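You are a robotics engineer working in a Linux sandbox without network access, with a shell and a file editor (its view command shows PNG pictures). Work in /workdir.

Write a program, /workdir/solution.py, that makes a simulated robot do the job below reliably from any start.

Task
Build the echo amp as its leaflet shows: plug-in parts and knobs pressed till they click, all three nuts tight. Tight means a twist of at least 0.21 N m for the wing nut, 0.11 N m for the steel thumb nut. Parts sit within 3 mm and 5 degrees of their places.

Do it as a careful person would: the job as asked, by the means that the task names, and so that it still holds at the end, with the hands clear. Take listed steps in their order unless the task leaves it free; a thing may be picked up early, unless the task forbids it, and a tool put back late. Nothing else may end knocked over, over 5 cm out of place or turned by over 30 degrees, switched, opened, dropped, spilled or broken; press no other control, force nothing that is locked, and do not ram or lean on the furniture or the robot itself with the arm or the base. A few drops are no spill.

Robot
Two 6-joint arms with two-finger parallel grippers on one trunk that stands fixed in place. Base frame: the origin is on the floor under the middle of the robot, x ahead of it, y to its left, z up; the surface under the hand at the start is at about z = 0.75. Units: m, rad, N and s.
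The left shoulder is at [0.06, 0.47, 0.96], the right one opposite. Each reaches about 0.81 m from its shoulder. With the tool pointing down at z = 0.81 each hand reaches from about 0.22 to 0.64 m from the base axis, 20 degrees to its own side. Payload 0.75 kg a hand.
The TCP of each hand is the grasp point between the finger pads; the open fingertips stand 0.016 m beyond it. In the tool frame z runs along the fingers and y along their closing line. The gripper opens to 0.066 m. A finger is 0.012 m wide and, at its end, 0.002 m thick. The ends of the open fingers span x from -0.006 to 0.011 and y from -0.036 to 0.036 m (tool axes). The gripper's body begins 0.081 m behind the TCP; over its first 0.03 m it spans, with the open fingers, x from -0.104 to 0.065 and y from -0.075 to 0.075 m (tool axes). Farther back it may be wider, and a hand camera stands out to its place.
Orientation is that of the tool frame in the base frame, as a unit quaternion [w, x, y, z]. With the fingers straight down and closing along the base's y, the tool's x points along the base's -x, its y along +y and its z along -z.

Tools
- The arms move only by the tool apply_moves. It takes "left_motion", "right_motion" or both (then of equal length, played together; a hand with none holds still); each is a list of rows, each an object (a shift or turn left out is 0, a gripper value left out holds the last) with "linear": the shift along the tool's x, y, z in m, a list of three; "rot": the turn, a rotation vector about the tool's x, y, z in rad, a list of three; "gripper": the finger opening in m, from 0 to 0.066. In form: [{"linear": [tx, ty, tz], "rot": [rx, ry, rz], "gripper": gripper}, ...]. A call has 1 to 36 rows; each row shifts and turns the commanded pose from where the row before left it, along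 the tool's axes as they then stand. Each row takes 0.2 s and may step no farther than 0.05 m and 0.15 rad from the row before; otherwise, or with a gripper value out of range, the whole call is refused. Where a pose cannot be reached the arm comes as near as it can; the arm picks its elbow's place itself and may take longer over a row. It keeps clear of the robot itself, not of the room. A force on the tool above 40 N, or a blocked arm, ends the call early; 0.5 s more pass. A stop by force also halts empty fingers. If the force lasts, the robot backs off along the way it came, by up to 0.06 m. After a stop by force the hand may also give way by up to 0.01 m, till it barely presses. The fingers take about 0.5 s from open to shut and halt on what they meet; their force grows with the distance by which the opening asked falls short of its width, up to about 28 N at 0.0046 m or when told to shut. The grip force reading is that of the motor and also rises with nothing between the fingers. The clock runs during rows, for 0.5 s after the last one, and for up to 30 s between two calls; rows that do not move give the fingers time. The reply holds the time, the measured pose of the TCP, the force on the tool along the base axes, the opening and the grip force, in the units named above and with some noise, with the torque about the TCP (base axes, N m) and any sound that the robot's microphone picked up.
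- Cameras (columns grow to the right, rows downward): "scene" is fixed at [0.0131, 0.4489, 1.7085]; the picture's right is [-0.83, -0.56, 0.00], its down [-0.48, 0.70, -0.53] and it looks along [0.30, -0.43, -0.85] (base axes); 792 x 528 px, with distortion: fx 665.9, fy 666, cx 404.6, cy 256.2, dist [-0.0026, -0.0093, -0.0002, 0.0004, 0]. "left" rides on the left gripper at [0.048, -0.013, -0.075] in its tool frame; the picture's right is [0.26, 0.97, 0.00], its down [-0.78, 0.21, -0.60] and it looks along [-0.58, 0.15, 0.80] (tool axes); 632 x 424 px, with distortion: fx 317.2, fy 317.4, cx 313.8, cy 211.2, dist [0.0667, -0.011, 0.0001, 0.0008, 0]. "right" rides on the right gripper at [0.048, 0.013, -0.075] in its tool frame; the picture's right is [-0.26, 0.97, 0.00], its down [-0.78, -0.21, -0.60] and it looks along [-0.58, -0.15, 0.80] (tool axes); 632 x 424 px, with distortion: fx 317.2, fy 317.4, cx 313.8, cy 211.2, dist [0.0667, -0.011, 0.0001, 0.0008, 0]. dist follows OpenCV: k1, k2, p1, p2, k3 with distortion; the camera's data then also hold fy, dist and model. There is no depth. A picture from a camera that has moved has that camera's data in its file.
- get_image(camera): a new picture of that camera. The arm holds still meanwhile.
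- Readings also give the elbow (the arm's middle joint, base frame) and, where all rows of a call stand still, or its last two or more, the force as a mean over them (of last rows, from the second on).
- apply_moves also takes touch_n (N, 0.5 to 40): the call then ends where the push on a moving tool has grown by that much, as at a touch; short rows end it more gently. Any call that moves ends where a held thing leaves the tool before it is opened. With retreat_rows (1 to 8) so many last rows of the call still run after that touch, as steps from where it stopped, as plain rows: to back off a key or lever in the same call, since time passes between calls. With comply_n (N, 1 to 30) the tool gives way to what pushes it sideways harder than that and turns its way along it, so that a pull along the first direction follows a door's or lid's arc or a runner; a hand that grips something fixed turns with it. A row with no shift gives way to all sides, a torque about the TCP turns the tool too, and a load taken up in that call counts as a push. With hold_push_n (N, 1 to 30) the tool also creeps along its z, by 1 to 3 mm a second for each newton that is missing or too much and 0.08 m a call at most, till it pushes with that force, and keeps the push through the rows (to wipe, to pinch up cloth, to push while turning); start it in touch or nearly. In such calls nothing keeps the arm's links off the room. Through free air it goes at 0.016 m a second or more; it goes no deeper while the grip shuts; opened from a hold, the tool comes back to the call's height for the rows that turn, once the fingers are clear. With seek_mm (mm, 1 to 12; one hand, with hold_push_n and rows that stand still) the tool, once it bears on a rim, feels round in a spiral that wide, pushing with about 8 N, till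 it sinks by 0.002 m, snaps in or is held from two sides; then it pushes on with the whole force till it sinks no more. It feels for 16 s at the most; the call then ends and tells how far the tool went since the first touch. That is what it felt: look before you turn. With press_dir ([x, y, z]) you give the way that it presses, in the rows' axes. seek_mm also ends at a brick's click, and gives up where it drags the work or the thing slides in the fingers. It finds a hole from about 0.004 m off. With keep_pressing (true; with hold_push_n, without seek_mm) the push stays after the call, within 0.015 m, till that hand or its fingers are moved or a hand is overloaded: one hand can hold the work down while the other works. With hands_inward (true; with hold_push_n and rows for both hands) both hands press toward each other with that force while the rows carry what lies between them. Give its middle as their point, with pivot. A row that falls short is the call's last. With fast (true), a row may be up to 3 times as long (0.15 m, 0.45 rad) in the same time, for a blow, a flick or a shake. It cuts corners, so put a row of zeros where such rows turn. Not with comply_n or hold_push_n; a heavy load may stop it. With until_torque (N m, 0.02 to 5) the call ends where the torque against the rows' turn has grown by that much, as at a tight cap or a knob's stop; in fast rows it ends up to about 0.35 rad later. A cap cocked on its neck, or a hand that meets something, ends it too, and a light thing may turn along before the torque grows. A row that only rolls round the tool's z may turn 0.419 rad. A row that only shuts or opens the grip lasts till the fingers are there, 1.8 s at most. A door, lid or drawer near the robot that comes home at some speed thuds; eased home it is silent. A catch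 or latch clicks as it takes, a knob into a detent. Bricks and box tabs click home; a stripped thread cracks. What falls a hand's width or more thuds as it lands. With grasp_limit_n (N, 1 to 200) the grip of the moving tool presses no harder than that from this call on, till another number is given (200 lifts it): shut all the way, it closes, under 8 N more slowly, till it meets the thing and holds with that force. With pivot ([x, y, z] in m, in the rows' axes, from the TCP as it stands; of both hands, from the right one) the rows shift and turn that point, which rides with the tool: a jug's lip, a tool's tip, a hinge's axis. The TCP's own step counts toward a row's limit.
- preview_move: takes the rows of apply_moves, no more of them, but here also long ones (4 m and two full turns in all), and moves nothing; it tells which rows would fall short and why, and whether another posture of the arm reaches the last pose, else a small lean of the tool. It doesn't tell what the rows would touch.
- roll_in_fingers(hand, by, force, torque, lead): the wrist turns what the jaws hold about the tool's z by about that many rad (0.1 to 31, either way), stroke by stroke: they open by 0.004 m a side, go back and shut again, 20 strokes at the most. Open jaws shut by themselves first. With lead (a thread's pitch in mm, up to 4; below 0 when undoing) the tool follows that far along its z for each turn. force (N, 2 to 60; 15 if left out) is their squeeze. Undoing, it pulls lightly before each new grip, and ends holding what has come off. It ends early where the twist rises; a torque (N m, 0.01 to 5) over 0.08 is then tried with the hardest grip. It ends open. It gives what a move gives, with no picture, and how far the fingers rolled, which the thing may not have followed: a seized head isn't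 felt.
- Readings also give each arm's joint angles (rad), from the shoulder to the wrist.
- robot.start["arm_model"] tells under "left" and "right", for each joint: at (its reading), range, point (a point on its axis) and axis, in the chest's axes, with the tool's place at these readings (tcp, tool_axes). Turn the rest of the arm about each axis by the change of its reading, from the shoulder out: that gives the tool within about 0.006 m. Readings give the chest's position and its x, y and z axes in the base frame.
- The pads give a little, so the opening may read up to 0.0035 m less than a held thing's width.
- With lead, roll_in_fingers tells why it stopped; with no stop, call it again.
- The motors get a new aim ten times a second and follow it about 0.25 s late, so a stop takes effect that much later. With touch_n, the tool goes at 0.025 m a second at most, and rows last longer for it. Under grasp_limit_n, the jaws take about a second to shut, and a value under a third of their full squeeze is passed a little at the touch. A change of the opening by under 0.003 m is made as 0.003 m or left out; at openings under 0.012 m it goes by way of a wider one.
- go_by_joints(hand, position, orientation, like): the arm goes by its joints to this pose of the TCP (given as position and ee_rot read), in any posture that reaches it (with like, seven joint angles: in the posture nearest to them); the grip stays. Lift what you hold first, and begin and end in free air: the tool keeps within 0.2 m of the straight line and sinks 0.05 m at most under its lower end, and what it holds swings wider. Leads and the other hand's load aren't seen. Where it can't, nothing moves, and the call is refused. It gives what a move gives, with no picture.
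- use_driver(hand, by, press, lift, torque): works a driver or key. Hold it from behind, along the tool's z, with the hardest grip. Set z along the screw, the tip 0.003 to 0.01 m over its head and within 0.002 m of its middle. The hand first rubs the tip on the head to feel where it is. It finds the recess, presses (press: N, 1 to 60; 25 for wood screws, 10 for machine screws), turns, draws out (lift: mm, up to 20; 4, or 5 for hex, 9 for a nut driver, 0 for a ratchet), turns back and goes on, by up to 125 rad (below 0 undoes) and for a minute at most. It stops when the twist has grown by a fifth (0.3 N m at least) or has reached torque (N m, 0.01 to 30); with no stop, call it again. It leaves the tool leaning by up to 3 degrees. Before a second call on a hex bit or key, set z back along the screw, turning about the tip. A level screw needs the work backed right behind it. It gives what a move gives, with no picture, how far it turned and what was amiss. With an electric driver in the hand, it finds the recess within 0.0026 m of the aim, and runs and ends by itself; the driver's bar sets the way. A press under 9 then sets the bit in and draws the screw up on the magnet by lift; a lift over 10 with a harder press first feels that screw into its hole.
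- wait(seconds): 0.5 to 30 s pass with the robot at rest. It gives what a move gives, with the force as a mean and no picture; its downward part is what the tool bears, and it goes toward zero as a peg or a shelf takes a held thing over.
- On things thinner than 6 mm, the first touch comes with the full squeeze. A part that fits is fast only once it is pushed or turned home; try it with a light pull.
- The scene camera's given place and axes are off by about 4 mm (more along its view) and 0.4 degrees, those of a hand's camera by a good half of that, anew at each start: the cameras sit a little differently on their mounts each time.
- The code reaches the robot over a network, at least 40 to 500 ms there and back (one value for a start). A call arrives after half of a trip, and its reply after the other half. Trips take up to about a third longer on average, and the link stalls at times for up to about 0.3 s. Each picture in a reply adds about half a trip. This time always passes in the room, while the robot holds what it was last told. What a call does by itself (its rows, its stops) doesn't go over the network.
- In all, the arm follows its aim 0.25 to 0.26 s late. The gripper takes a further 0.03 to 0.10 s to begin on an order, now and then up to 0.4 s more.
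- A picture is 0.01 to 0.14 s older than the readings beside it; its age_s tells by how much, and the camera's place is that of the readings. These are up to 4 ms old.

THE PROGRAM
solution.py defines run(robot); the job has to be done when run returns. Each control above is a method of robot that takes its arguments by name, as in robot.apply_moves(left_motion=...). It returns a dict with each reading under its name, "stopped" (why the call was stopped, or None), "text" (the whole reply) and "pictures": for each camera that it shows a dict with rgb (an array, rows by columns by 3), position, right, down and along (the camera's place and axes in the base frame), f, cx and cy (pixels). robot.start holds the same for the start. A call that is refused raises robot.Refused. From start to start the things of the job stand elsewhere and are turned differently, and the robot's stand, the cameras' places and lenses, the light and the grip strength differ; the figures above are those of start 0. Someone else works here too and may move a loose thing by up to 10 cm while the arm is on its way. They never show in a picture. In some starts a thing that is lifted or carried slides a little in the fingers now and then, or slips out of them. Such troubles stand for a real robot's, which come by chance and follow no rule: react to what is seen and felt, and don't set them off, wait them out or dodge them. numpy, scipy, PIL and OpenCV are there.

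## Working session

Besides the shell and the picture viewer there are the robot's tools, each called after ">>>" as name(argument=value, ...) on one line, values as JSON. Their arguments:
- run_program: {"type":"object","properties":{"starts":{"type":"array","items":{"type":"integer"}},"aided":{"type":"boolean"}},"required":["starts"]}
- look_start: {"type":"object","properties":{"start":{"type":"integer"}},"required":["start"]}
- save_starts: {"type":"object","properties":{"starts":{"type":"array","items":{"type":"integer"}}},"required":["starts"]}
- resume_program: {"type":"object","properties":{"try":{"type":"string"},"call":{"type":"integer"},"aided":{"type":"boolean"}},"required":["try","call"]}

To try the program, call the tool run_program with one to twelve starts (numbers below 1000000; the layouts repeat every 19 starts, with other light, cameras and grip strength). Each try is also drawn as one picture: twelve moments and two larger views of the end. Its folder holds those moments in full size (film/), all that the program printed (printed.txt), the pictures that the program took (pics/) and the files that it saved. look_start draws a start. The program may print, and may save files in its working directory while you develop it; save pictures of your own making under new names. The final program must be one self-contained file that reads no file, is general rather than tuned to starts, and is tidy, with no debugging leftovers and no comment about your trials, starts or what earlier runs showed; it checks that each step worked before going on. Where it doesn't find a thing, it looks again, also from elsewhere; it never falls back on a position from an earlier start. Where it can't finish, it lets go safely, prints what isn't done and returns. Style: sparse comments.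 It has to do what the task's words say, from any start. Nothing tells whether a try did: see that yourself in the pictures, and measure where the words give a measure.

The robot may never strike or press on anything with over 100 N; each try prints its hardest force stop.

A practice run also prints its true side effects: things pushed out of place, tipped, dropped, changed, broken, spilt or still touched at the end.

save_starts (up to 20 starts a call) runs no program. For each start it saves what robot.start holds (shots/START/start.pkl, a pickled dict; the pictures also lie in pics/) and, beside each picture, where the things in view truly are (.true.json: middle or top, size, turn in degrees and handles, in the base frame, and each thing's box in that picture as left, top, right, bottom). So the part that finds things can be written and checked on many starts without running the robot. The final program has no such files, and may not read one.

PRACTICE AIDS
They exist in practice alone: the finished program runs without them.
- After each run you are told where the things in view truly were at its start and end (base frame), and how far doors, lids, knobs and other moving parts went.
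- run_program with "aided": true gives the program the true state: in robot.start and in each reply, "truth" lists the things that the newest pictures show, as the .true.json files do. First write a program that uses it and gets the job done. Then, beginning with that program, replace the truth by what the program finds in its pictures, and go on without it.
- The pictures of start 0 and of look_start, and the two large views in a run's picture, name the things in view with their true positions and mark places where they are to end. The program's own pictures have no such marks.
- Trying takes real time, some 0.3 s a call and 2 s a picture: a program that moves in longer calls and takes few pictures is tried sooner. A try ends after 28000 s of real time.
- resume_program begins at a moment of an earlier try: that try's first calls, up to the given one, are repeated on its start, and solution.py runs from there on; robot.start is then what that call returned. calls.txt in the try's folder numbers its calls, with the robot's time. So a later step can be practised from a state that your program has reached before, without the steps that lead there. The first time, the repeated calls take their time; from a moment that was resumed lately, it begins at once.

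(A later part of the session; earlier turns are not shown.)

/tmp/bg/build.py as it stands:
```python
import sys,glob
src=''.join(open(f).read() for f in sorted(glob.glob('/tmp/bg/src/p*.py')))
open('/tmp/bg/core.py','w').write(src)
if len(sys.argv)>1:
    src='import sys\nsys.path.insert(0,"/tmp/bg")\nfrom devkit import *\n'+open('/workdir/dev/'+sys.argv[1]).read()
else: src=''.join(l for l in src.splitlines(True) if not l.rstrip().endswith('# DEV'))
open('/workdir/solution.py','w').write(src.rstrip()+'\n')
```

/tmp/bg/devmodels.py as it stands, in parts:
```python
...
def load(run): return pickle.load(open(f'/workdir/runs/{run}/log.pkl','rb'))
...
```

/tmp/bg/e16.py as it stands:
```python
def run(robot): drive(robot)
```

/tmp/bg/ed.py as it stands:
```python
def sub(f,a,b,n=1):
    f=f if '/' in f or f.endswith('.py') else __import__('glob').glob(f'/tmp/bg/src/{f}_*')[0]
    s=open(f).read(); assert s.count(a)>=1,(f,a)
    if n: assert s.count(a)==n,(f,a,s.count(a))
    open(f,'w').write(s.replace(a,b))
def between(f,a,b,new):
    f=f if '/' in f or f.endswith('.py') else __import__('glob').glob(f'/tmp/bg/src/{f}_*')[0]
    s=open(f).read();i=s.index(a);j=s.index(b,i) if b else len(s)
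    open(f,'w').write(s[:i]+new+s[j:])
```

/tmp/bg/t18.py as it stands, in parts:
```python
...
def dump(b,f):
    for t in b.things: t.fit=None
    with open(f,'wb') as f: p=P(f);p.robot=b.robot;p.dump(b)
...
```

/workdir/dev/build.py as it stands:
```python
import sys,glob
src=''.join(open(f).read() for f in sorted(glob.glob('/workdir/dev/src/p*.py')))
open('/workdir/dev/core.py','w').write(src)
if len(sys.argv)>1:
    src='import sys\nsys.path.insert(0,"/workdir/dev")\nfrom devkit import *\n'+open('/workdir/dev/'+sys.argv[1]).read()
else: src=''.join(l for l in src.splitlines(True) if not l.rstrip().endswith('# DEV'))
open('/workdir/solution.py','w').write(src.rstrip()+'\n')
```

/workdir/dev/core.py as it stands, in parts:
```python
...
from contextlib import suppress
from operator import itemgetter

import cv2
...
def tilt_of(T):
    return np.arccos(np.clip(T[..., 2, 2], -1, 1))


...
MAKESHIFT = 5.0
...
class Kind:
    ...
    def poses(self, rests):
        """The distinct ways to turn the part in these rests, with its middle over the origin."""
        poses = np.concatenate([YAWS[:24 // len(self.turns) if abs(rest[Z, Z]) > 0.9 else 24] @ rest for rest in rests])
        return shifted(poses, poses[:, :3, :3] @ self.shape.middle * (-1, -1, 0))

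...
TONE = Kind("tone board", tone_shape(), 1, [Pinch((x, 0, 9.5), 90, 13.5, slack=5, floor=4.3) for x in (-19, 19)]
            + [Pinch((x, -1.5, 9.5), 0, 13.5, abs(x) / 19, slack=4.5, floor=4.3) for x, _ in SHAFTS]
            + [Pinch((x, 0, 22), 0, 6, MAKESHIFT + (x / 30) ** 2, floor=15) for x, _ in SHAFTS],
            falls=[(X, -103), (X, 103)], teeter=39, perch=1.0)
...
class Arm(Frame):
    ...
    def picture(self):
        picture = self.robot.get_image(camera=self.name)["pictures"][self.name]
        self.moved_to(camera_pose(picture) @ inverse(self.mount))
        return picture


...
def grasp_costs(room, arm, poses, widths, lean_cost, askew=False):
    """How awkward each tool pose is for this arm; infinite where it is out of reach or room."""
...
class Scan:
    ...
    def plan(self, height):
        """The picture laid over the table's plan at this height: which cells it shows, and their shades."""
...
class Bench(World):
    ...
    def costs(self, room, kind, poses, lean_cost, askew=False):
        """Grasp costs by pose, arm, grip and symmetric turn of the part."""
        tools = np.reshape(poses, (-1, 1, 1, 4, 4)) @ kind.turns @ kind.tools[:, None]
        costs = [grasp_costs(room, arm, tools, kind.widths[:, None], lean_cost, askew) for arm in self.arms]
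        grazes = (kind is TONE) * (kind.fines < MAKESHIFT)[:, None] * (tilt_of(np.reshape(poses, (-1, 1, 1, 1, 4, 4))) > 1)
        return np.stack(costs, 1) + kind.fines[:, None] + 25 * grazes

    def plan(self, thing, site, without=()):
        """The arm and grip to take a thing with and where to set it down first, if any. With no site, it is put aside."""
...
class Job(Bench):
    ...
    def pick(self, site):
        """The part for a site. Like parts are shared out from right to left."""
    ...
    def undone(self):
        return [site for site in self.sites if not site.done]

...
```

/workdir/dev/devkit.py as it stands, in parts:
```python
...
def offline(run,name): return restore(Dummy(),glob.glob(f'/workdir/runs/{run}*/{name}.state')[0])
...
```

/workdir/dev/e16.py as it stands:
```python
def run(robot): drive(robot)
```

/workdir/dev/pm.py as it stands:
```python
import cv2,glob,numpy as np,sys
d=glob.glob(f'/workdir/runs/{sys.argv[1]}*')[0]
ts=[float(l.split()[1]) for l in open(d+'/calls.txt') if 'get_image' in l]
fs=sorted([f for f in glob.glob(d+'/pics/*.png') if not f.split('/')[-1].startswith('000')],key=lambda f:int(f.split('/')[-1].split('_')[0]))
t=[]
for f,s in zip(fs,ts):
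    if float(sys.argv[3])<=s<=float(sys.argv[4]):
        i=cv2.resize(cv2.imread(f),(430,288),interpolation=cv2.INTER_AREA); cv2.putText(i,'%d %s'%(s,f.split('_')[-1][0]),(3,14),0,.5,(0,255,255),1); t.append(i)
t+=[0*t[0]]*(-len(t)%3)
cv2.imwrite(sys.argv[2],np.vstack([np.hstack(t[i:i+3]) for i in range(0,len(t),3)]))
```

View /tmp/b.png

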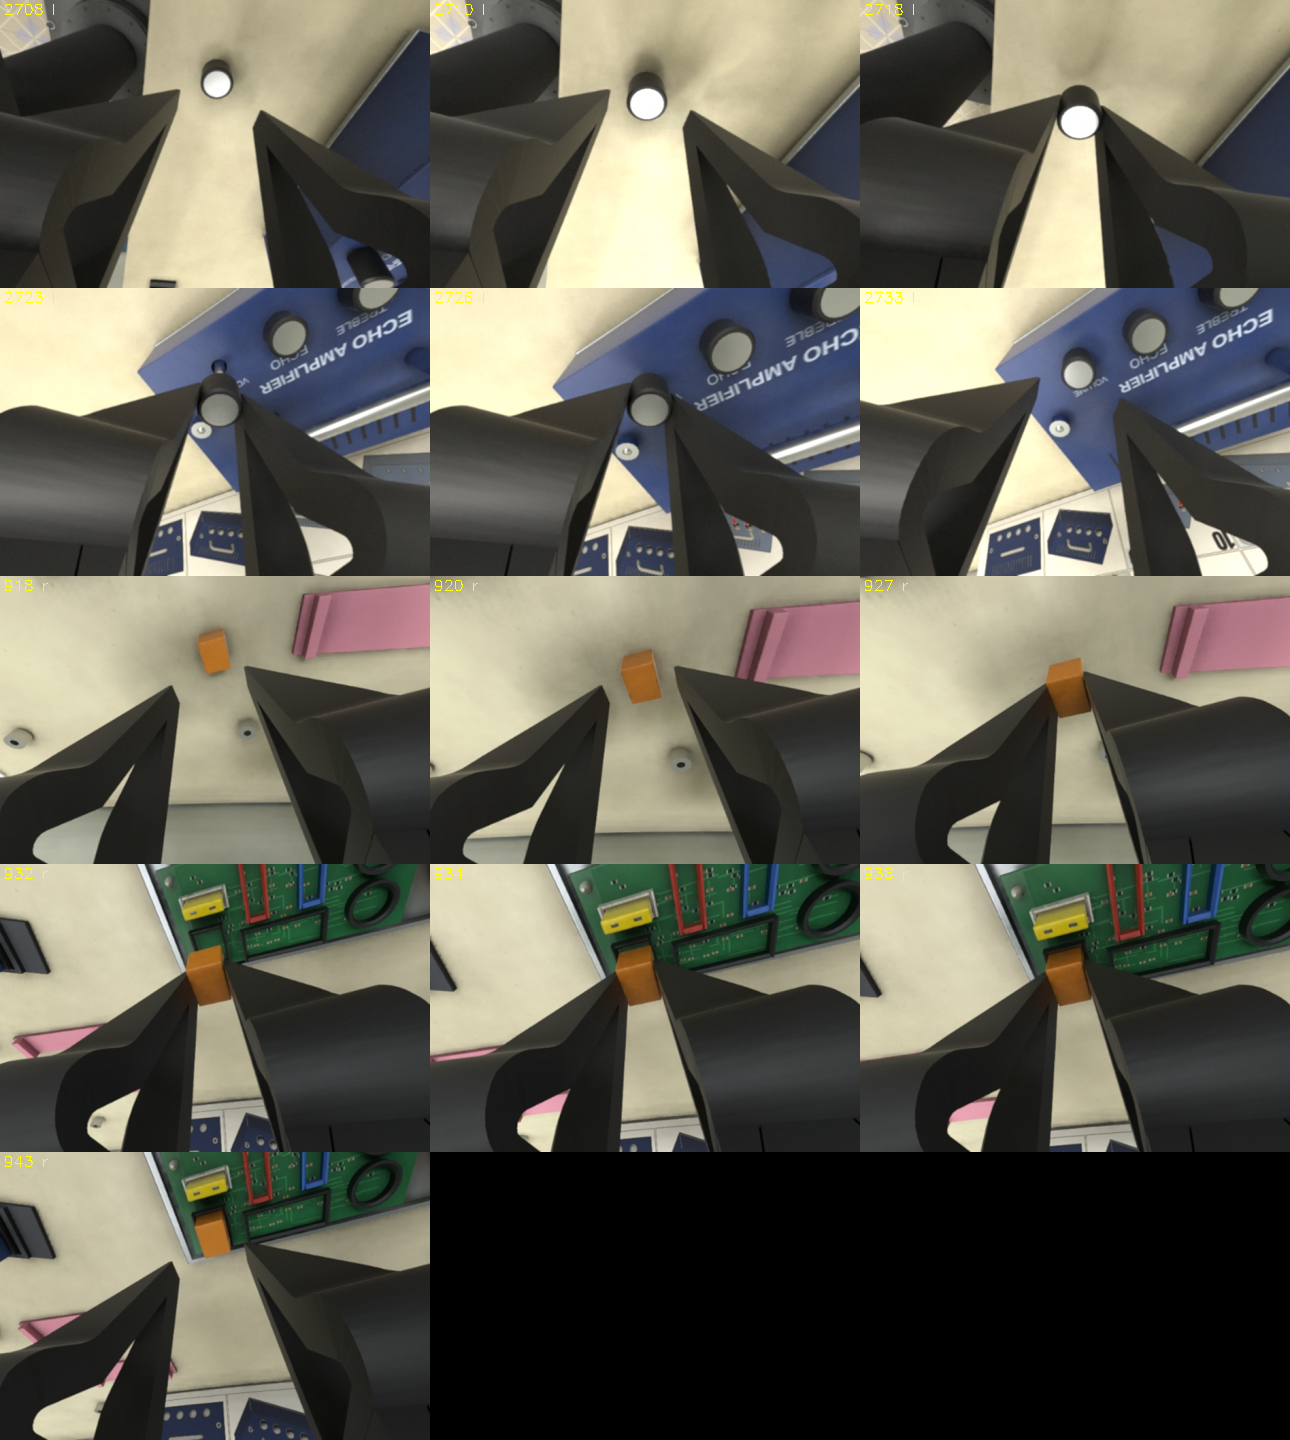

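```bash
cd /workdir/dev; cat mem.py | head -30; cat > t59.py <<'E'
from devkit import *
import tracemalloc,resource,glob,io,contextlib
print('base',resource.getrusage(0).ru_maxrss//1024)
out={}
for run in ('075_start307','078_start318'):
  for f in sorted(glob.glob(f'/workdir/runs/{run}/s*.state'),key=lambda f:int(f.split('/s')[-1].split('_')[0])):
    n=f.split('/')[-1][:-6]
    if int(n[1:].split('_')[0]) in (1,16,18,19,20): continue
    b=offline(run,n);site=b.undone()[0]
    if site.part: continue
    th=b.pick(site)
    tracemalloc.start();t=time.time()
    with contextlib.redirect_stdout(io.StringIO()): w=b.plan(th,site)
    out[run,n]=w and (w[0].name,int(w[1]),np.round(w[2],4).tolist(),None if w[3] is None else np.round(w[3],3).tolist())
    print(run,n,th.name,len(th.kind.grips),'peak MB',tracemalloc.get_traced_memory()[1]>>20,round(time.time()-t,1));tracemalloc.stop()
print('max',resource.getrusage(0).ru_maxrss//1024)
pickle.dump(out,open(sys.argv[1],'wb'))
E
python3 t59.py /tmp/plan0.pkl
```

```text
import sys,runpy,resource,time
sys.argv=sys.argv[1:];runpy.run_path(sys.argv[0],run_name='__main__');print('peak MB',resource.getrusage(0).ru_maxrss//1024,'cpu',round(time.process_time()))
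base 99
075_start307 s2_0 ring transformer 44 peak MB 52 0.1
075_start307 s3_0 clamp disc 13 peak MB 51 0.1
075_start307 s4_0 wing nut 166 peak MB 51 0.1
075_start307 s5_0 tone board 452 peak MB 51 0.1
075_start307 s6_0 main board 130 peak MB 74 1.2
075_start307 s7_1 fuse 236 peak MB 101 1.6
075_start307 s7_0 fuse 236 peak MB 101 1.6
075_start307 s8_1 relay 166 peak MB 51 0.1
075_start307 s9_1 capacitor 198 peak MB 302 4.0
075_start307 s10_1 capacitor 198 peak MB 302 4.0
075_start307 s11_1 heat sink 236 peak MB 102 1.6
075_start307 s12_1 blue module 62 peak MB 50 0.0
075_start307 s13_1 red module 62 peak MB 50 0.0
075_start307 s14_1 hood 26 peak MB 50 0.0
075_start307 s15_1 thumb nut 44 peak MB 63 0.2
075_start307 s17_1 knob 44 peak MB 52 0.1
078_start318 s2_1 ring transformer 44 peak MB 52 0.1
078_start318 s2_0 ring transformer 44 peak MB 52 0.1
078_start318 s3_1 clamp disc 13 peak MB 51 0.1
078_start318 s4_1 wing nut 166 peak MB 51 0.1
078_start318 s5_1 tone board 452 peak MB 88 1.2
078_start318 s6_1 main board 130 peak MB 71 1.2
078_start318 s7_1 fuse 236 peak MB 100 1.7
078_start318 s7_2 fuse 236 peak MB 101 1.7
078_start318 s8_2 relay 166 peak MB 70 0.9
078_start318 s9_2 capacitor 198 peak MB 251 3.1
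078_start318 s10_2 capacitor 198 peak MB 288 3.3
078_start318 s11_2 heat sink 236 peak MB 100 1.4
078_start318 s12_2 blue module 62 peak MB 50 0.0
078_start318 s13_2 red module 62 peak MB 50 0.0
078_start318 s14_2 hood 26 peak MB 50 0.0
078_start318 s15_2 thumb nut 44 peak MB 63 0.3
078_start318 s17_2 knob 44 peak MB 52 0.1
max 419
```

```bash
cd /workdir/dev; cat > _p.py <<'E'
from ed import *
sub('p9','''        tools = np.reshape(poses, (-1, 1, 1, 4, 4)) @ kind.turns @ kind.tools[:, None]
        costs = [grasp_costs(room, arm, tools, kind.widths[:, None], lean_cost, askew) for arm in self.arms]
        grazes = (kind is TONE) * (kind.fines < MAKESHIFT)[:, None] * (tilt_of(np.reshape(poses, (-1, 1, 1, 1, 4, 4))) > 1)
        return np.stack(costs, 1) + kind.fines[:, None] + 25 * grazes
''','''        poses, costs = np.reshape(poses, (-1, 1, 1, 4, 4)), []
        for batch in np.array_split(poses, len(poses) * len(kind.turns) * len(kind.tools) // 30000 + 1):
            tools = batch @ kind.turns @ kind.tools[:, None]
            costs.append(np.stack([grasp_costs(room, arm, tools, kind.widths[:, None], lean_cost, askew) for arm in self.arms], 1))
        grazes = (kind is TONE) * (kind.fines < MAKESHIFT)[:, None] * (tilt_of(poses[:, None]) > 1)
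        return np.concatenate(costs) + kind.fines[:, None] + 25 * grazes
''')
E
python3 _p.py; python3 build.py e16.py; python3 t59.py /tmp/plan1.pkl | grep -v "MB 5[0-3]"; python3 -c "
import pickle; a,b=(pickle.load(open(f'/tmp/plan{k}.pkl','rb')) for k in (0,1)); print('same',a==b,len(a))"; cat t53.py; grep -n "class View" -A32 src/p3_vision.py; grep -n "slopes" src/*.py
```

```text
base 99
075_start307 s6_0 main board 130 peak MB 64 1.2
075_start307 s7_1 fuse 236 peak MB 63 1.6
075_start307 s7_0 fuse 236 peak MB 63 1.8
075_start307 s9_1 capacitor 198 peak MB 122 4.3
075_start307 s10_1 capacitor 198 peak MB 122 4.4
075_start307 s11_1 heat sink 236 peak MB 63 1.8
075_start307 s15_1 thumb nut 44 peak MB 63 0.3
078_start318 s5_1 tone board 452 peak MB 63 1.4
078_start318 s6_1 main board 130 peak MB 63 1.4
078_start318 s7_1 fuse 236 peak MB 63 2.0
078_start318 s7_2 fuse 236 peak MB 63 2.1
078_start318 s8_2 relay 166 peak MB 63 1.1
078_start318 s9_2 capacitor 198 peak MB 107 3.7
078_start318 s10_2 capacitor 198 peak MB 118 4.0
078_start318 s11_2 heat sink 236 peak MB 63 1.5
078_start318 s15_2 thumb nut 44 peak MB 63 0.3
max 261
same True 33
# t53.py run : first take_stock offline, with cpu time
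from devkit import *
import resource
start,log=pickle.load(open(glob.glob(f'/workdir/runs/{sys.argv[1]}/tour1.pkl')[0],'rb'))
un=lambda p: dict(p,rgb=cv2.imdecode(p['rgb'],1))
start['pictures']={k:un(p) for k,p in start['pictures'].items()}
class R(Dummy): pass
r=R();r.start=start;r.truth=None
b=Job(r)
for arm in b.arms: b.measure_fingers(arm,start['pictures'][arm.name])
shots=[(b.arms[e['hand']=='right'],dict(e['reply'],text=''),un(e['pic'])) for e in log]
Arm.pause=lambda s:None
t=time.process_time();w=time.time()
if len(sys.argv)>2:
    import cProfile,pstats
    p=cProfile.Profile();p.runcall(b.take_stock,shots);print();pstats.Stats(p).sort_stats('cumtime').print_stats(35)
else: b.take_stock(shots)
print('\ncpu',round(time.process_time()-t),'wall',round(time.time()-w),'MB',resource.getrusage(0).ru_maxrss//1024,b.missing())
85:class View:
86-    """A picture, the pose of its camera and the bodies (shape, pose) of the hand that took it."""
87-
88-    def __init__(self, picture, camera, own, gain):
89-        self.lens, self.camera, self.own = Lens(picture), camera, list(own)
90-        self.rgb = np.ascontiguousarray(picture["rgb"], np.uint8)
91-        self.gain = self.balance(gain)
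92-        if "slopes" not in picture:
93-            picture["slopes"] = [cv2.Scharr(self.rgb, cv2.CV_16S, dx, 1 - dx) for dx in (1, 0)]
94-        self.slopes = picture["slopes"]
95-
96-    def table_colours(self):
97-        """Samples from where the table is, though things may cover it."""
98-        x, y, _ = self.on_level(pixel_grid(*(np.arange(4, size, 8) for size in self.lens.size)), TABLE_Z).T
99-        return self.rgb[4::8, 4::8][((x > TABLE_EDGE) & (x < 560) & (y > -540) & (y < 430)).T]
100-
101-    def balance(self, gain):
102-        """The gains near the camera's usual ones that give the table its known colour."""
103-        colours = self.table_colours()
104-        for tolerance in (0.045, 0.03):
105-            shades = shade(colours * gain)
106-            bare = (norm(shades[:, :2]) < tolerance) & (shades[:, 2] > -0.6)
107-            if bare.sum() > 200:
108-                gain = gain * np.float32(BENCH[:3] / np.median(colours[bare] * gain, axis=0))
109-        return gain
110-
111-    def shades(self, pixels):
112-        return shade(sample(self.rgb, pixels) * self.gain)
113-
114-    def project(self, points):
115-        return self.lens.project(apply(inverse(self.camera), points))
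116-
117-    def rays(self, pixels):
src/p3_vision.py:92:        if "slopes" not in picture:
src/p3_vision.py:93:            picture["slopes"] = [cv2.Scharr(self.rgb, cv2.CV_16S, dx, 1 - dx) for dx in (1, 0)]
src/p3_vision.py:94:        self.slopes = picture["slopes"]
src/p3_vision.py:187:        slope = sum(sample(s, pixels) * n[:, None, None] for s, n in zip(self.slopes, normals.T.astype(np.float32)))
```

```bash
cd /workdir/dev; sed -n 176,200p src/p3_vision.py; grep -n "^def sample" -A10 src/p3_vision.py; python3 t53.py 075_start307 | tail -3
```

```text
        step = colour[0, :, :3] - colour[1, :, :3]
        floor = (index < 0).any(0) & (self.on_level(pixels[keep], TABLE_Z)[:, X] < TABLE_EDGE)
        vague = floor | (colour[..., 3].max(0) > 0) | ((index > len(others)).any(0) & (norm(step) < 110))
        hidden = ((index > 0) & (depth < norm(points[keep] - eye) - 2)).any(0)
        good = (norm(step) > 8) & ~hidden
        sure = np.where(vague | (norm(step) < 45), 0, norm(step) / (norm(step @ HUES) ** 2 + 1))[:, None] * (step @ HUES)
        self.kept = keep[good]  # DEV
        return local[keep[good]], tangents[keep[good]], sure[good]

    def response(self, pixels, normals, sure):
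        """Strength of the expected edge at pixels (edges by places by 2)."""
        slope = sum(sample(s, pixels) * n[:, None, None] for s, n in zip(self.slopes, normals.T.astype(np.float32)))
        slope *= self.gain / 32
        hues = slope @ HUES
        size, hue_size = (np.sqrt(np.einsum("npc,npc->np", s, s)) for s in (slope, hues))
        signed = np.einsum("npc,nc->np", hues, sure.astype(np.float32))
        return np.where(sure.any(1)[:, None], np.maximum(1.4 * signed - 0.4 * hue_size * norm(sure)[:, None], 0), size)

    def best_shift(self, pixels, normals, sure, reach):
        """The shift in the picture, within reach pixels, under which the edges match best."""
        pick = np.arange(0, len(pixels), max(1, len(pixels) // 110))
        pixels, normals, sure = pixels[pick], normals[pick], sure[pick]
        steps = np.arange(-reach, reach + 0.1, 1.5 if reach < 25 else 2.0)
        shifts = np.stack(np.meshgrid(steps, steps), -1).reshape(-1, 2)
        shifts = shifts[norm(shifts) <= reach]
71:def sample(image, pixels):
72-    pixels = np.asarray(pixels, np.float32)
73-    return cv2.remap(image, pixels[..., 0], pixels[..., 1], cv2.INTER_LINEAR, borderMode=cv2.BORDER_CONSTANT)
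74-
75-
76-class Fit:
77-    """A pose found in a picture, with what the picture alone tells about it."""
78-
79-    def __init__(self, T, info=None, pull=None, share=0.0, count=0):
80-        self.T, self.share, self.count = T, share, count
81-        self.info = np.zeros((6, 6)) if info is None else info
|hood 1.47* 0.32 0.20|main 1.29* 0.17 0.13|tone 1.21* 0.20 0.16|ring 1.39* 0.18 0.11|heat 1.47* 0.84 0.68|clam 1.62* 0.71 0.70|blue 1.08* 0.36 0.35|red  1.21* 0.28 0.26|rela 1.51* 0.40 0.25|capa 1.37* 1.27* 0.68 0.55|fuse 1.56*|knob 1.49* 1.40* 1.39* 1.39* 0.67 0.28|wing 1.15* 0.88 0.86|thum 1.33* 1.32* 0.69 0.67
cpu 70 wall 70 MB 300 []
```

```bash
cd /workdir/dev; cat > _p.py <<'E'
from ed import *
sub('p3','''        if "slopes" not in picture:
            picture["slopes"] = [cv2.Scharr(self.rgb, cv2.CV_16S, dx, 1 - dx) for dx in (1, 0)]
        self.slopes = picture["slopes"]
''','''
    @lru_cache(maxsize=4)
    def slopes(self):
        return [cv2.Scharr(self.rgb, cv2.CV_16S, dx, 1 - dx) for dx in (1, 0)]
''')
sub('p3','zip(self.slopes, ','zip(self.slopes(), ')
sub('p1','from operator import itemgetter\n','from functools import lru_cache\nfrom operator import itemgetter\n')
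E
python3 _p.py; python3 build.py e16.py; python3 t53.py 075_start307 | tail -2; grep -n "__eq__\|__hash__" src/*.py
```

```text
|hood 1.47* 0.32 0.20|main 1.29* 0.17 0.13|tone 1.21* 0.20 0.16|ring 1.39* 0.18 0.11|heat 1.47* 0.84 0.68|clam 1.62* 0.71 0.70|blue 1.08* 0.36 0.35|red  1.21* 0.28 0.26|rela 1.51* 0.40 0.25|capa 1.37* 1.27* 0.68 0.55|fuse 1.56*|knob 1.49* 1.40* 1.39* 1.39* 0.67 0.28|wing 1.15* 0.88 0.86|thum 1.33* 1.32* 0.69 0.67
cpu 74 wall 73 MB 228 []
```

```bash
cd /workdir/dev; cat > inner.py <<'E'
import cv2,glob,numpy as np,sys,json
t=[]
for d in sorted(glob.glob(f'/workdir/runs/{sys.argv[1]}_*')):
    fs=sorted(glob.glob(d+'/pics/*.png'),key=lambda f:int(f.split('/')[-1].split('_')[0]))
    for f in fs[::-1]:
        j=json.load(open(f[:-3]+'json'))
        if j['position'][2]>0.93: continue
        i=cv2.imread(f);h=cv2.cvtColor(i,cv2.COLOR_BGR2HSV)
        g=(h[...,0]>50)&(h[...,0]<85)&(h[...,1]>110)&(h[...,2]>35);r=((h[...,0]<6)|(h[...,0]>174))&(h[...,1]>150)&(h[...,2]>50)
        if g[:260].sum()>3500 and r.sum()>500:
            y,x=np.nonzero(g[:260]);cx=int(np.clip(np.median(x),160,472))
            i=i[:250,cx-160:cx+160].copy();cv2.putText(i,d[-3:],(3,14),0,.5,(0,255,255),2);t.append(i);break
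t+=[0*t[0]]*(-len(t)%4)
cv2.imwrite('/tmp/b.png',np.vstack([np.hstack(t[i:i+4]) for i in range(0,len(t),4)]))
E
python3 inner.py 079
```

```text
(no output)
```

View /tmp/b.png

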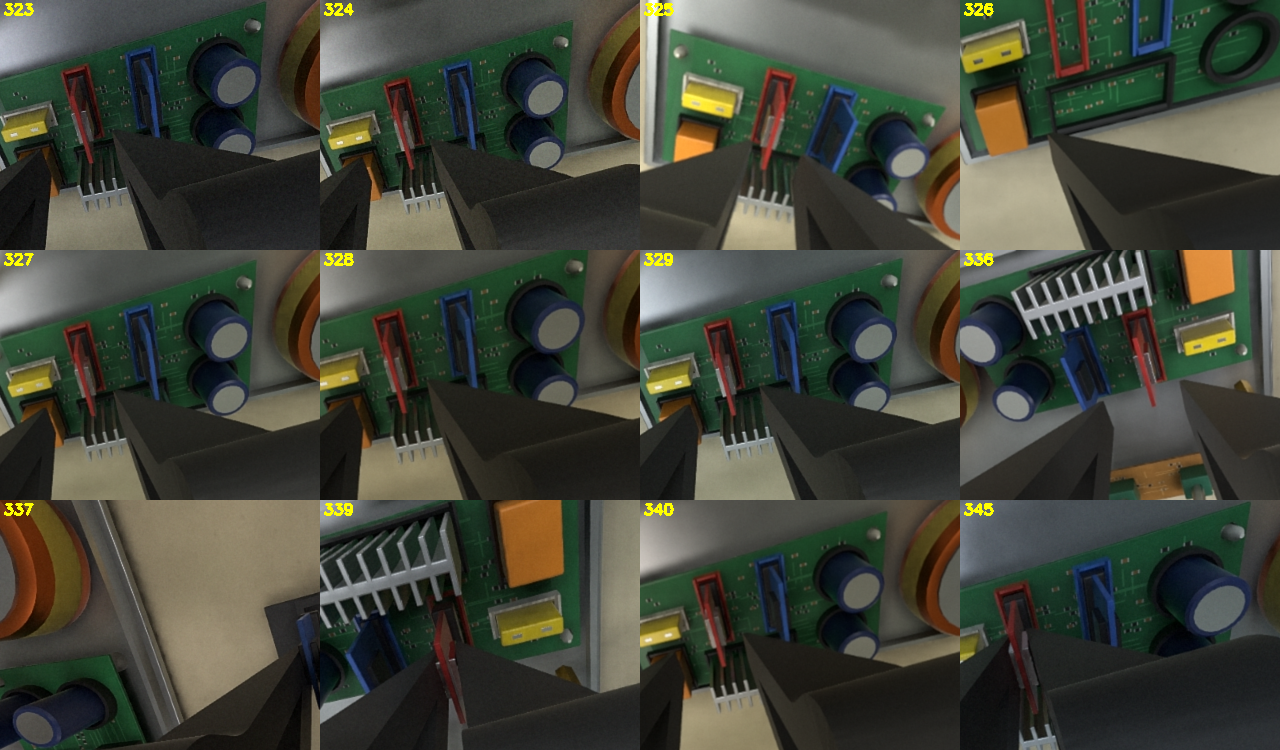

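```bash
cd /workdir/dev; cat > sv2.py <<'E'
import json,glob,sys
for r in sys.argv[1:]:
    d=glob.glob(f'/workdir/runs/{r}*')[0]
    ts=[float(l.split()[1]) for l in open(d+'/calls.txt') if 'get_image' in l]
    fs=sorted([f for f in glob.glob(d+'/pics/*.json') if not f.split('/')[-1].startswith('000')],key=lambda f:int(f.split('/')[-1].split('_')[0]))
    print(r,[(int(ts[max(k-4,0)]),int(t)) for k,(f,t) in enumerate(zip(fs,ts)) if 'left' in f and json.load(open(f))['position'][2]>1.1])
E
python3 sv2.py 079_start324 079_start325 079_start328 079_start336 079_start323
```

```text
079_start324 [(4, 4), (562, 604), (765, 797), (1105, 1136)]
079_start325 [(3, 3), (1325, 1385)]
079_start328 [(3, 3), (274, 330)]
079_start336 [(3, 3), (1189, 1233)]
079_start323 [(4, 4), (2202, 2235)]
```

```bash
cd /workdir/dev; python3 pm.py 079_start324 /tmp/b.png 760 790; python3 pm.py 079_start324 /tmp/c.png 1090 1130; python3 pm.py 079_start325 /tmp/d.png 1315 1380; python3 pm.py 079_start328 /tmp/e.png 270 325; python3 -c "
import cv2,numpy as np
a=np.vstack([cv2.imread(f'/tmp/{k}.png')[-576:] for k in 'bcde']);print(a.shape)
cv2.imwrite('/tmp/b.png',cv2.resize(a,None,fx=.8,fy=.8,interpolation=cv2.INTER_AREA))"
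```

```text
(2304, 1290, 3)
```

View /tmp/b.png

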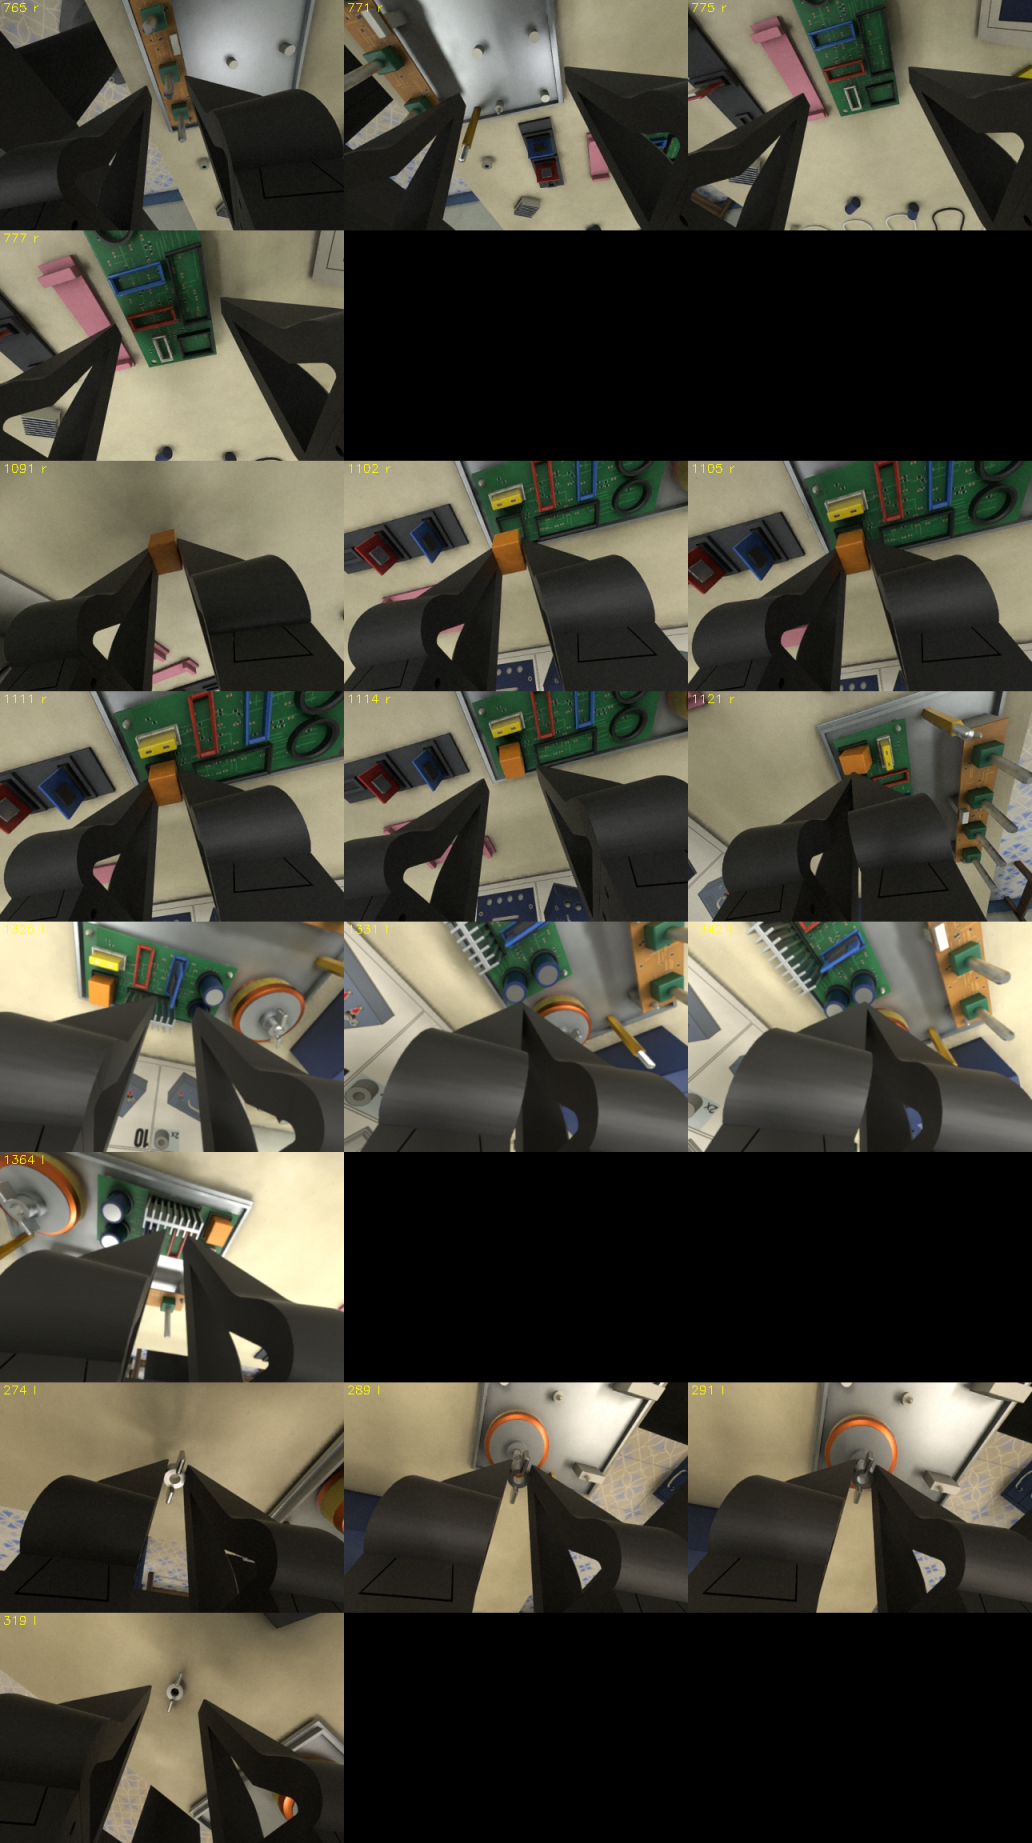

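```bash
cd /workdir/runs; for f in 0[5-7]*/log.txt; do awk -v f=$f '/^=====/{s=$0} /pop/{print substr(f,1,12), s, "|", prev, "|", $0} {prev=substr($0,1,60)}' $f; done | cut -c1-220 | head -20; grep -n "heard" ../dev/src/p5_arm.py
```

```text
054_start40/ ===== 13 red module |    seat [ 0.85 -0.72] |     #889 go t=1121.4  ['heard: pop']
057_start77/ ===== 8 relay |    seat [ 1.49 -1.52] |     #600 go t=746.9  ['heard: pop']
064_start208 ===== 12 blue module |    press 10 [ 1.9 -1.7  4.3] -15.2  |     #942 go t=1415.3  ['heard: pop']
067_start243 ===== 8 relay |    seat [ 0.93 -0.31] |     #653 go t=884.8  ['heard: pop']
067_start246 ===== 8 relay |    seat [ 0.78 -2.41] |     #848 go t=1178.0  ['heard: pop']
067_start248 ===== 8 relay |    seat [ 0.83 -1.65] |     #673 go t=851.6  ['heard: pop']
069_start265 ===== 11 heat sink |   v138 l|heat  0.50/189 0.3 0.3 |     #1363 go t=2554.3  ['heard: pop']
069_start265 ===== 11 heat sink |     #1363 go t=2554.3  ['heard: pop'] |     #1365 ap t=2558.0  ['heard: pop']
069_start273 ===== 10 capacitor | Setback: the capacitor is not in the fingers as it was. |     #944 ap t=1508.5  ['heard: pop']
076_start304 ===== 8 relay |    tug relay [-0.8 -1.4  3. ] 0.64 3.5 0.1 T z773.0 y-90 |     #358 go t=437.6  ['heard: pop']
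076_start304 ===== 8 relay |     #358 go t=437.6  ['heard: pop'] |    press 3 [ 0.8  1.5 10.4] -0.4 heard: pop
078_start318 ===== 8 relay |    seat [ 1.76 -0.95] |     #824 ap t=1399.8  ['heard: pop']
62:        self.heard, self.parked = "", False
142:        self.heard += "".join(line for line in reply["text"].splitlines() if line.startswith("heard"))
```

```bash
cd /workdir/dev; ls; grep -n "def reseat" -A22 src/pA*; grep -n "class Job" -A30 src/pA*; cat ed.py
```

```text
__pycache__
_p.py
_t.py
around.py
bench.py
build.py
ch_poses.pkl
core.py
crop.py
devkit.py
devmodels.py
dl.sh
e1.py
e10.py
e11.py
e12.py
e13.py
e14.py
e15.py
e16.py
e17.py
e18.py
e19.py
e2.py
e20.py
e21.py
e22.py
e23.py
e24.py
e25.py
e3.py
e4.py
e5.py
e6.py
e7.py
e8.py
e9.py
ed.py
fallback_056.py
fallback_077.py
fallback_079.py
fl.sh
inner.py
jl.py
kin.py
meas.py
mem.py
mon.sh
old
par.json
pc.py
plot.py
pm.py
refine.py
s1_0.state
sheet.py
show.py
src
sv.py
sv2.py
t1.py
t10.py
t11.py
t12.py
t13.py
t14.py
t15.py
t16.py
t17.py
t18.py
t19.py
t2.py
t20.py
t21.py
t22.py
t23.py
t24.py
t25.py
t26.py
t27.py
t28.py
t3.py
t30.py
t31.py
t32.py
t33.py
t34.py
t35.py
t36.py
t37.py
t4.py
t40.py
t41.py
t42.py
t43.py
t44.py
t45.py
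t46.py
t47.py
t48.py
t49.py
t5.py
t50.py
t51.py
t52.py
t53.py
t54.py
t55.py
t56.py
t57.py
t58.py
t59.py
t6.py
t7.py
t8.py
t9.py
top.py
tr.py
114:    def reseat(self, site):
115-        """Presses the plug-in parts round a site again if one was heard to come loose."""
116-        if "pop" in site.arm.heard:
117-            for other in self.sites:
118-                if other.clicks and other.done and norm(other.T[:3, 3] - site.T[:3, 3]) < 45:
119-                    other.done = False
120-                    self.push_home(other)
121-                    other.done = True
122-
123-    def work(self):
124-        """Goes on from where the job stands."""
125-        self.survey()
126-        if not any(site.part for site in self.sites):
127-            if self.missing():
128-                self.survey()
129-            self.sites = leaflet(self.chassis)
130-            self.make_room()
131-        for site in self.undone():
132-            self.fill(site)
133-
134-    def undone(self):
135-        return [site for site in self.sites if not site.done]
136-
9:class Job(Bench):
10-    def __init__(self, robot):
11-        super().__init__(robot)
12-        self.tours = 0
13-
14-    def survey(self):
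15-        """Tours the table with both hand cameras, each time along another way."""
16-        shots, offset = [], about(Z, 2.4 * self.tours) @ (30, 0, -15) * (self.tours > 0)
17-        self.tours += 1
18-        for arm in self.arms:
19-            side = np.sign(arm.shoulder[Y])
20-            for x, y, z, yaw, lean in TOUR:
21-                R = about(Y, -lean * DEG) @ about(Z, side * (yaw + offset[Y] / 2) * DEG) @ DOWN
22-                self.travel(arm, pose((x, side * y, z) + offset, R), 66)
23-                shots.append((arm, arm.reply, arm.picture()))
24-        self.keep(shots)  # DEV
25-        try:
26-            self.take_stock(shots)
27-        finally:
28-            for arm in self.arms:
29-                arm.pause()
30-
31-    def toll(self, site, shifts):
32-        """How awkward it is for either arm to bring its part to a site, with the chassis shifted in these ways."""
33-        kind, room, tolls = site.kind, self.room(self.things), []
34-        for arm in self.arms:
35-            far = norm((site.T[:3, 3] + shifts - arm.shoulder)[:, :2]) + 20 * (kind is HOOD)
36-            handed = all(norm((thing.place - arm.shoulder)[:2]) > 700 for thing in self.all_of(kind))
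37-            tolls.append((np.maximum(far - 550, 0) / 30) ** 2 + 50 * (site.torque > 0) * (far > 580)
38-                         + handed * (1.5 + kind.shape.radius / 25))
39-            if kind.shape.radius > 50 and self.all_of(kind):
def sub(f,a,b,n=1):
    f=f if '/' in f or f.endswith('.py') else __import__('glob').glob(f'/workdir/dev/src/{f}_*')[0]
    s=open(f).read(); assert s.count(a)>=1,(f,a)
    if n: assert s.count(a)==n,(f,a,s.count(a))
    open(f,'w').write(s.replace(a,b))
def between(f,a,b,new):
    f=f if '/' in f or f.endswith('.py') else __import__('glob').glob(f'/workdir/dev/src/{f}_*')[0]
    s=open(f).read();i=s.index(a);j=s.index(b,i) if b else len(s)
    open(f,'w').write(s[:i]+new+s[j:])
```

```bash
cd /workdir/dev; sed -n 55,230p src/pA*; grep -n "heard" src/*; grep -n "def push_home" -A32 src/*
```

```text
        shifts, hinders = shifts[clear], []
        cost = norm(shifts) / 80 + np.maximum(16 - free[-1, clear], 0) / 8 + 0.7 * shifts.any(1)
        cost += sum(self.toll(site, shifts) for site in self.sites)
        for thing in movable:
            points = apply(inverse(chassis.T), apply(thing.T, thing.shape.points) - steps * shifts[:, None])
            gap = (np.abs(points[..., :2]) - chassis.shape.high[:2]).max(-1).min(2)
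            hinders.append((gap < np.minimum(gap[0] - 1, 12)).any(0) | (gap[-1] < 14) & (thing.kind is not HOOD))
            cost += {TONE: 3, HOOD: 13}.get(thing.kind, 1) * hinders[-1]
        best = cost.argmin()
        print("   berth", shifts[best], round(cost[best], 1), [thing.name for thing, hinder in zip(movable, hinders) if hinder[best]])  # DEV
        return shifts[best], [thing for thing, hinder in zip(movable, hinders) if hinder[best]]

    def make_room(self):
        """Clears the way and slides the chassis to where both hands reach it."""
        chassis = self.chassis
        for _ in range(3):
            shift, hindrances = self.berth(chassis)
            lane = apply(chassis.T, chassis.shape.footprint(20))
            self.clear_away(hindrances, [np.r_[lane, lane + shift]])
            if not shift.any():
                return
            self.haul(chassis, shifted(chassis.T, shift))

    def pick(self, site):
        """The part for a site. Like parts are shared out from right to left."""
        spare = sorted((thing for thing in self.loose() if thing.kind is site.kind), key=lambda thing: thing.place[Y])
        places = sorted(other.T[Y, 3] for other in self.sites if other.kind is site.kind and not other.part)
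        if not spare:
            screens = [thing for thing in self.loose() if thing.kind is HOOD and self.in_vain % 3 == 2]
            self.clear_away(screens, [apply(hood.T, hood.shape.footprint(-30)) for hood in screens])
            raise Failed(f"no {site.kind.name} is in sight")
        for thing in spare:
            if site.miss(thing)[0] < 12:
                return thing
        return spare[min(places.index(site.T[Y, 3]), len(spare) - 1)]

    def fill(self, site):
        """Does one step of the leaflet. A part that will not click is taken out, and turned over if it may be upside down."""
        thing = site.part or self.pick(site)
        if site.kind is HOOD and not site.part:
            self.make_way(thing, site.T)
        for _ in range(3):
            if not site.part:
                self.insert(thing, site)
            if site.torque:
                self.screw(site)
            elif site.clicks and not site.done:
                self.push_home(site)
                if not site.done and site.base.kind is MAIN:
                    self.tug(site)
            if site.done:
                return self.reseat(site)
            site.disown()
            if not site.clicks:
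                break
            if thing.two_way:
                thing.local = thing.local @ site.kind.flip
        raise Failed(f"the {site.kind.name} is not seated")

    def reseat(self, site):
        """Presses the plug-in parts round a site again if one was heard to come loose."""
        if "pop" in site.arm.heard:
            for other in self.sites:
                if other.clicks and other.done and norm(other.T[:3, 3] - site.T[:3, 3]) < 45:
                    other.done = False
                    self.push_home(other)
                    other.done = True

    def work(self):
        """Goes on from where the job stands."""
        self.survey()
        if not any(site.part for site in self.sites):
            if self.missing():
                self.survey()
            self.sites = leaflet(self.chassis)
            self.make_room()
        for site in self.undone():
            self.fill(site)

    def undone(self):
        return [site for site in self.sites if not site.done]

    def build(self):
        """Works till the amp is built or the same step has gone wrong several times."""
        for arm in self.arms:
            self.measure_fingers(arm, self.robot.start["pictures"][arm.name])
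        setbacks = []
        while setbacks.count(len(self.undone())) < 8:
            try:
                return self.work()
            except (Failed, ValueError, self.robot.Refused) as trouble:
                print(f"Setback: {trouble}.")
                setbacks.append(len(self.undone()))
                for arm in self.arms:
                    if not arm.parked:
                        self.free(arm)
                for thing in self.loose() if self.sites and setbacks.count(setbacks[-1]) > 1 else ():
                    if thing.kind is self.undone()[0].kind:
                        self.forget(thing)


def run(robot):
    job = Job(robot)
    job.build()
    for arm in job.arms:
        with suppress(Failed):
            job.park(arm)
    undone = [site.kind.name for site in job.undone()] if job.sites else ["everything"]
    print("Not done: " + ", ".join(undone) + "." if undone else "The amp is built.")
src/p5_arm.py:62:        self.heard, self.parked = "", False
src/p5_arm.py:142:        self.heard += "".join(line for line in reply["text"].splitlines() if line.startswith("heard"))
src/p9_bench.py:386:                if "snap" not in arm.heard:
src/p9_bench.py:393:            if sunk() > 2.2 or "snap" in arm.heard:
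src/p9_bench.py:398:        """Bears down harder and harder till a part is heard to click or something gives."""
src/p9_bench.py:402:                if "snap" in arm.heard or arm.place[Z] < level - 2.5:
src/p9_bench.py:405:                print("   press", force, arm.force, round(arm.place[Z] - level, 1), arm.heard)  # DEV
src/p9_bench.py:410:        site.arm, arm.heard, gap = arm, "", arm.gap
src/p9_bench.py:415:        if "snap" not in arm.heard:
src/p9_bench.py:418:        arm.relax()  # Before any picture, as a click is not heard while one is taken.
src/p9_bench.py:419:        if site.clicks and "snap" not in arm.heard:
src/p9_bench.py:427:        site.done = site.clicks and "snap" in arm.heard
src/p9_bench.py:434:        site.done = "snap" in arm.heard if site.clicks else seen and sideways < 3 and height < 2
src/p9_bench.py:453:        arm.heard = ""
src/p9_bench.py:457:        site.done |= "snap" in arm.heard
src/p9_bench.py:461:        """Lifts a part a little in its socket. If the board comes along, the part has clicked unheard."""
src/p9_bench.py:483:        site.done |= "snap" in arm.heard
src/pA_job.py:115:        """Presses the plug-in parts round a site again if one was heard to come loose."""
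src/pA_job.py:116:        if "pop" in site.arm.heard:
src/p9_bench.py:436:    def push_home(self, site):
src/p9_bench.py-437-        """Presses on the top of a part that stands in its socket, with the fingertips."""
src/p9_bench.py-438-        thing, kind = site.part, site.kind
src/p9_bench.py-439-        top = thing.shape.high[Z] * UP
src/p9_bench.py-440-        lengthwise = (kind.widths == kind.widths[kind.fines == 0].max()) & (tilt_of(kind.tools) > 2)
src/p9_bench.py-441-        grips = (kind.turns[:, None] @ kind.tools[lengthwise]).reshape(-1, 4, 4)
src/p9_bench.py-442-        grips = shifted(grips, top - (grips @ (PINCH[X], 0, TIP, 1))[:, :3])
src/p9_bench.py-443-        room, tools = self.room([thing]), thing.T @ grips
src/p9_bench.py-444-        costs = np.array([grasp_costs(room, arm, tools, -3, 2.0) + 0.01 * norm((tools - arm.T)[:, :3, Y]) + arm.parked
src/p9_bench.py-445-                          for arm in self.arms])
src/p9_bench.py-446-        a, g = np.unravel_index(costs.argmin(), costs.shape)
src/p9_bench.py-447-        arm, grip = self.arms[a], grips[g]
src/p9_bench.py-448-        self.travel(arm, raised(thing.T @ grip, 25), 0 if kind.shape.high[:2].max() < 11 else 12)
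src/p9_bench.py-449-        if not self.look(arm, thing, SLIPPED, True) or site.miss(thing)[0] > 4:
src/p9_bench.py-450-            site.disown()
src/p9_bench.py-451-            raise Failed(f"the {thing.name} is not in its socket")
src/p9_bench.py-452-        self.settle(arm, raised(thing.T @ grip, 4), 1.2, 2)
src/p9_bench.py-453-        arm.heard = ""
src/p9_bench.py-454-        arm.sink(4.5)
src/p9_bench.py-455-        self.press(arm, apply(thing.T, top), (10, 14, 18))
src/p9_bench.py-456-        arm.rise(30)
src/p9_bench.py-457-        site.done |= "snap" in arm.heard
src/p9_bench.py-458-        self.chassis.loosen(JOLTED)
src/p9_bench.py-459-
src/p9_bench.py-460-    def tug(self, site):
src/p9_bench.py-461-        """Lifts a part a little in its socket. If the board comes along, the part has clicked unheard."""
src/p9_bench.py-462-        thing, board = site.part, site.base
src/p9_bench.py-463-        costs = self.costs(self.room([thing]), thing.kind, thing.T, 2.0)[0]
src/p9_bench.py-464-        a, g, k = np.unravel_index(costs.argmin(), costs.shape)
src/p9_bench.py-465-        if costs.min() > MAKESHIFT:
src/p9_bench.py-466-            return
src/p9_bench.py-467-        arm, thing.local = self.arms[a], thing.local @ thing.kind.turns[k]
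src/p9_bench.py-468-        self.take(arm, thing, thing.kind.grips[g])
```

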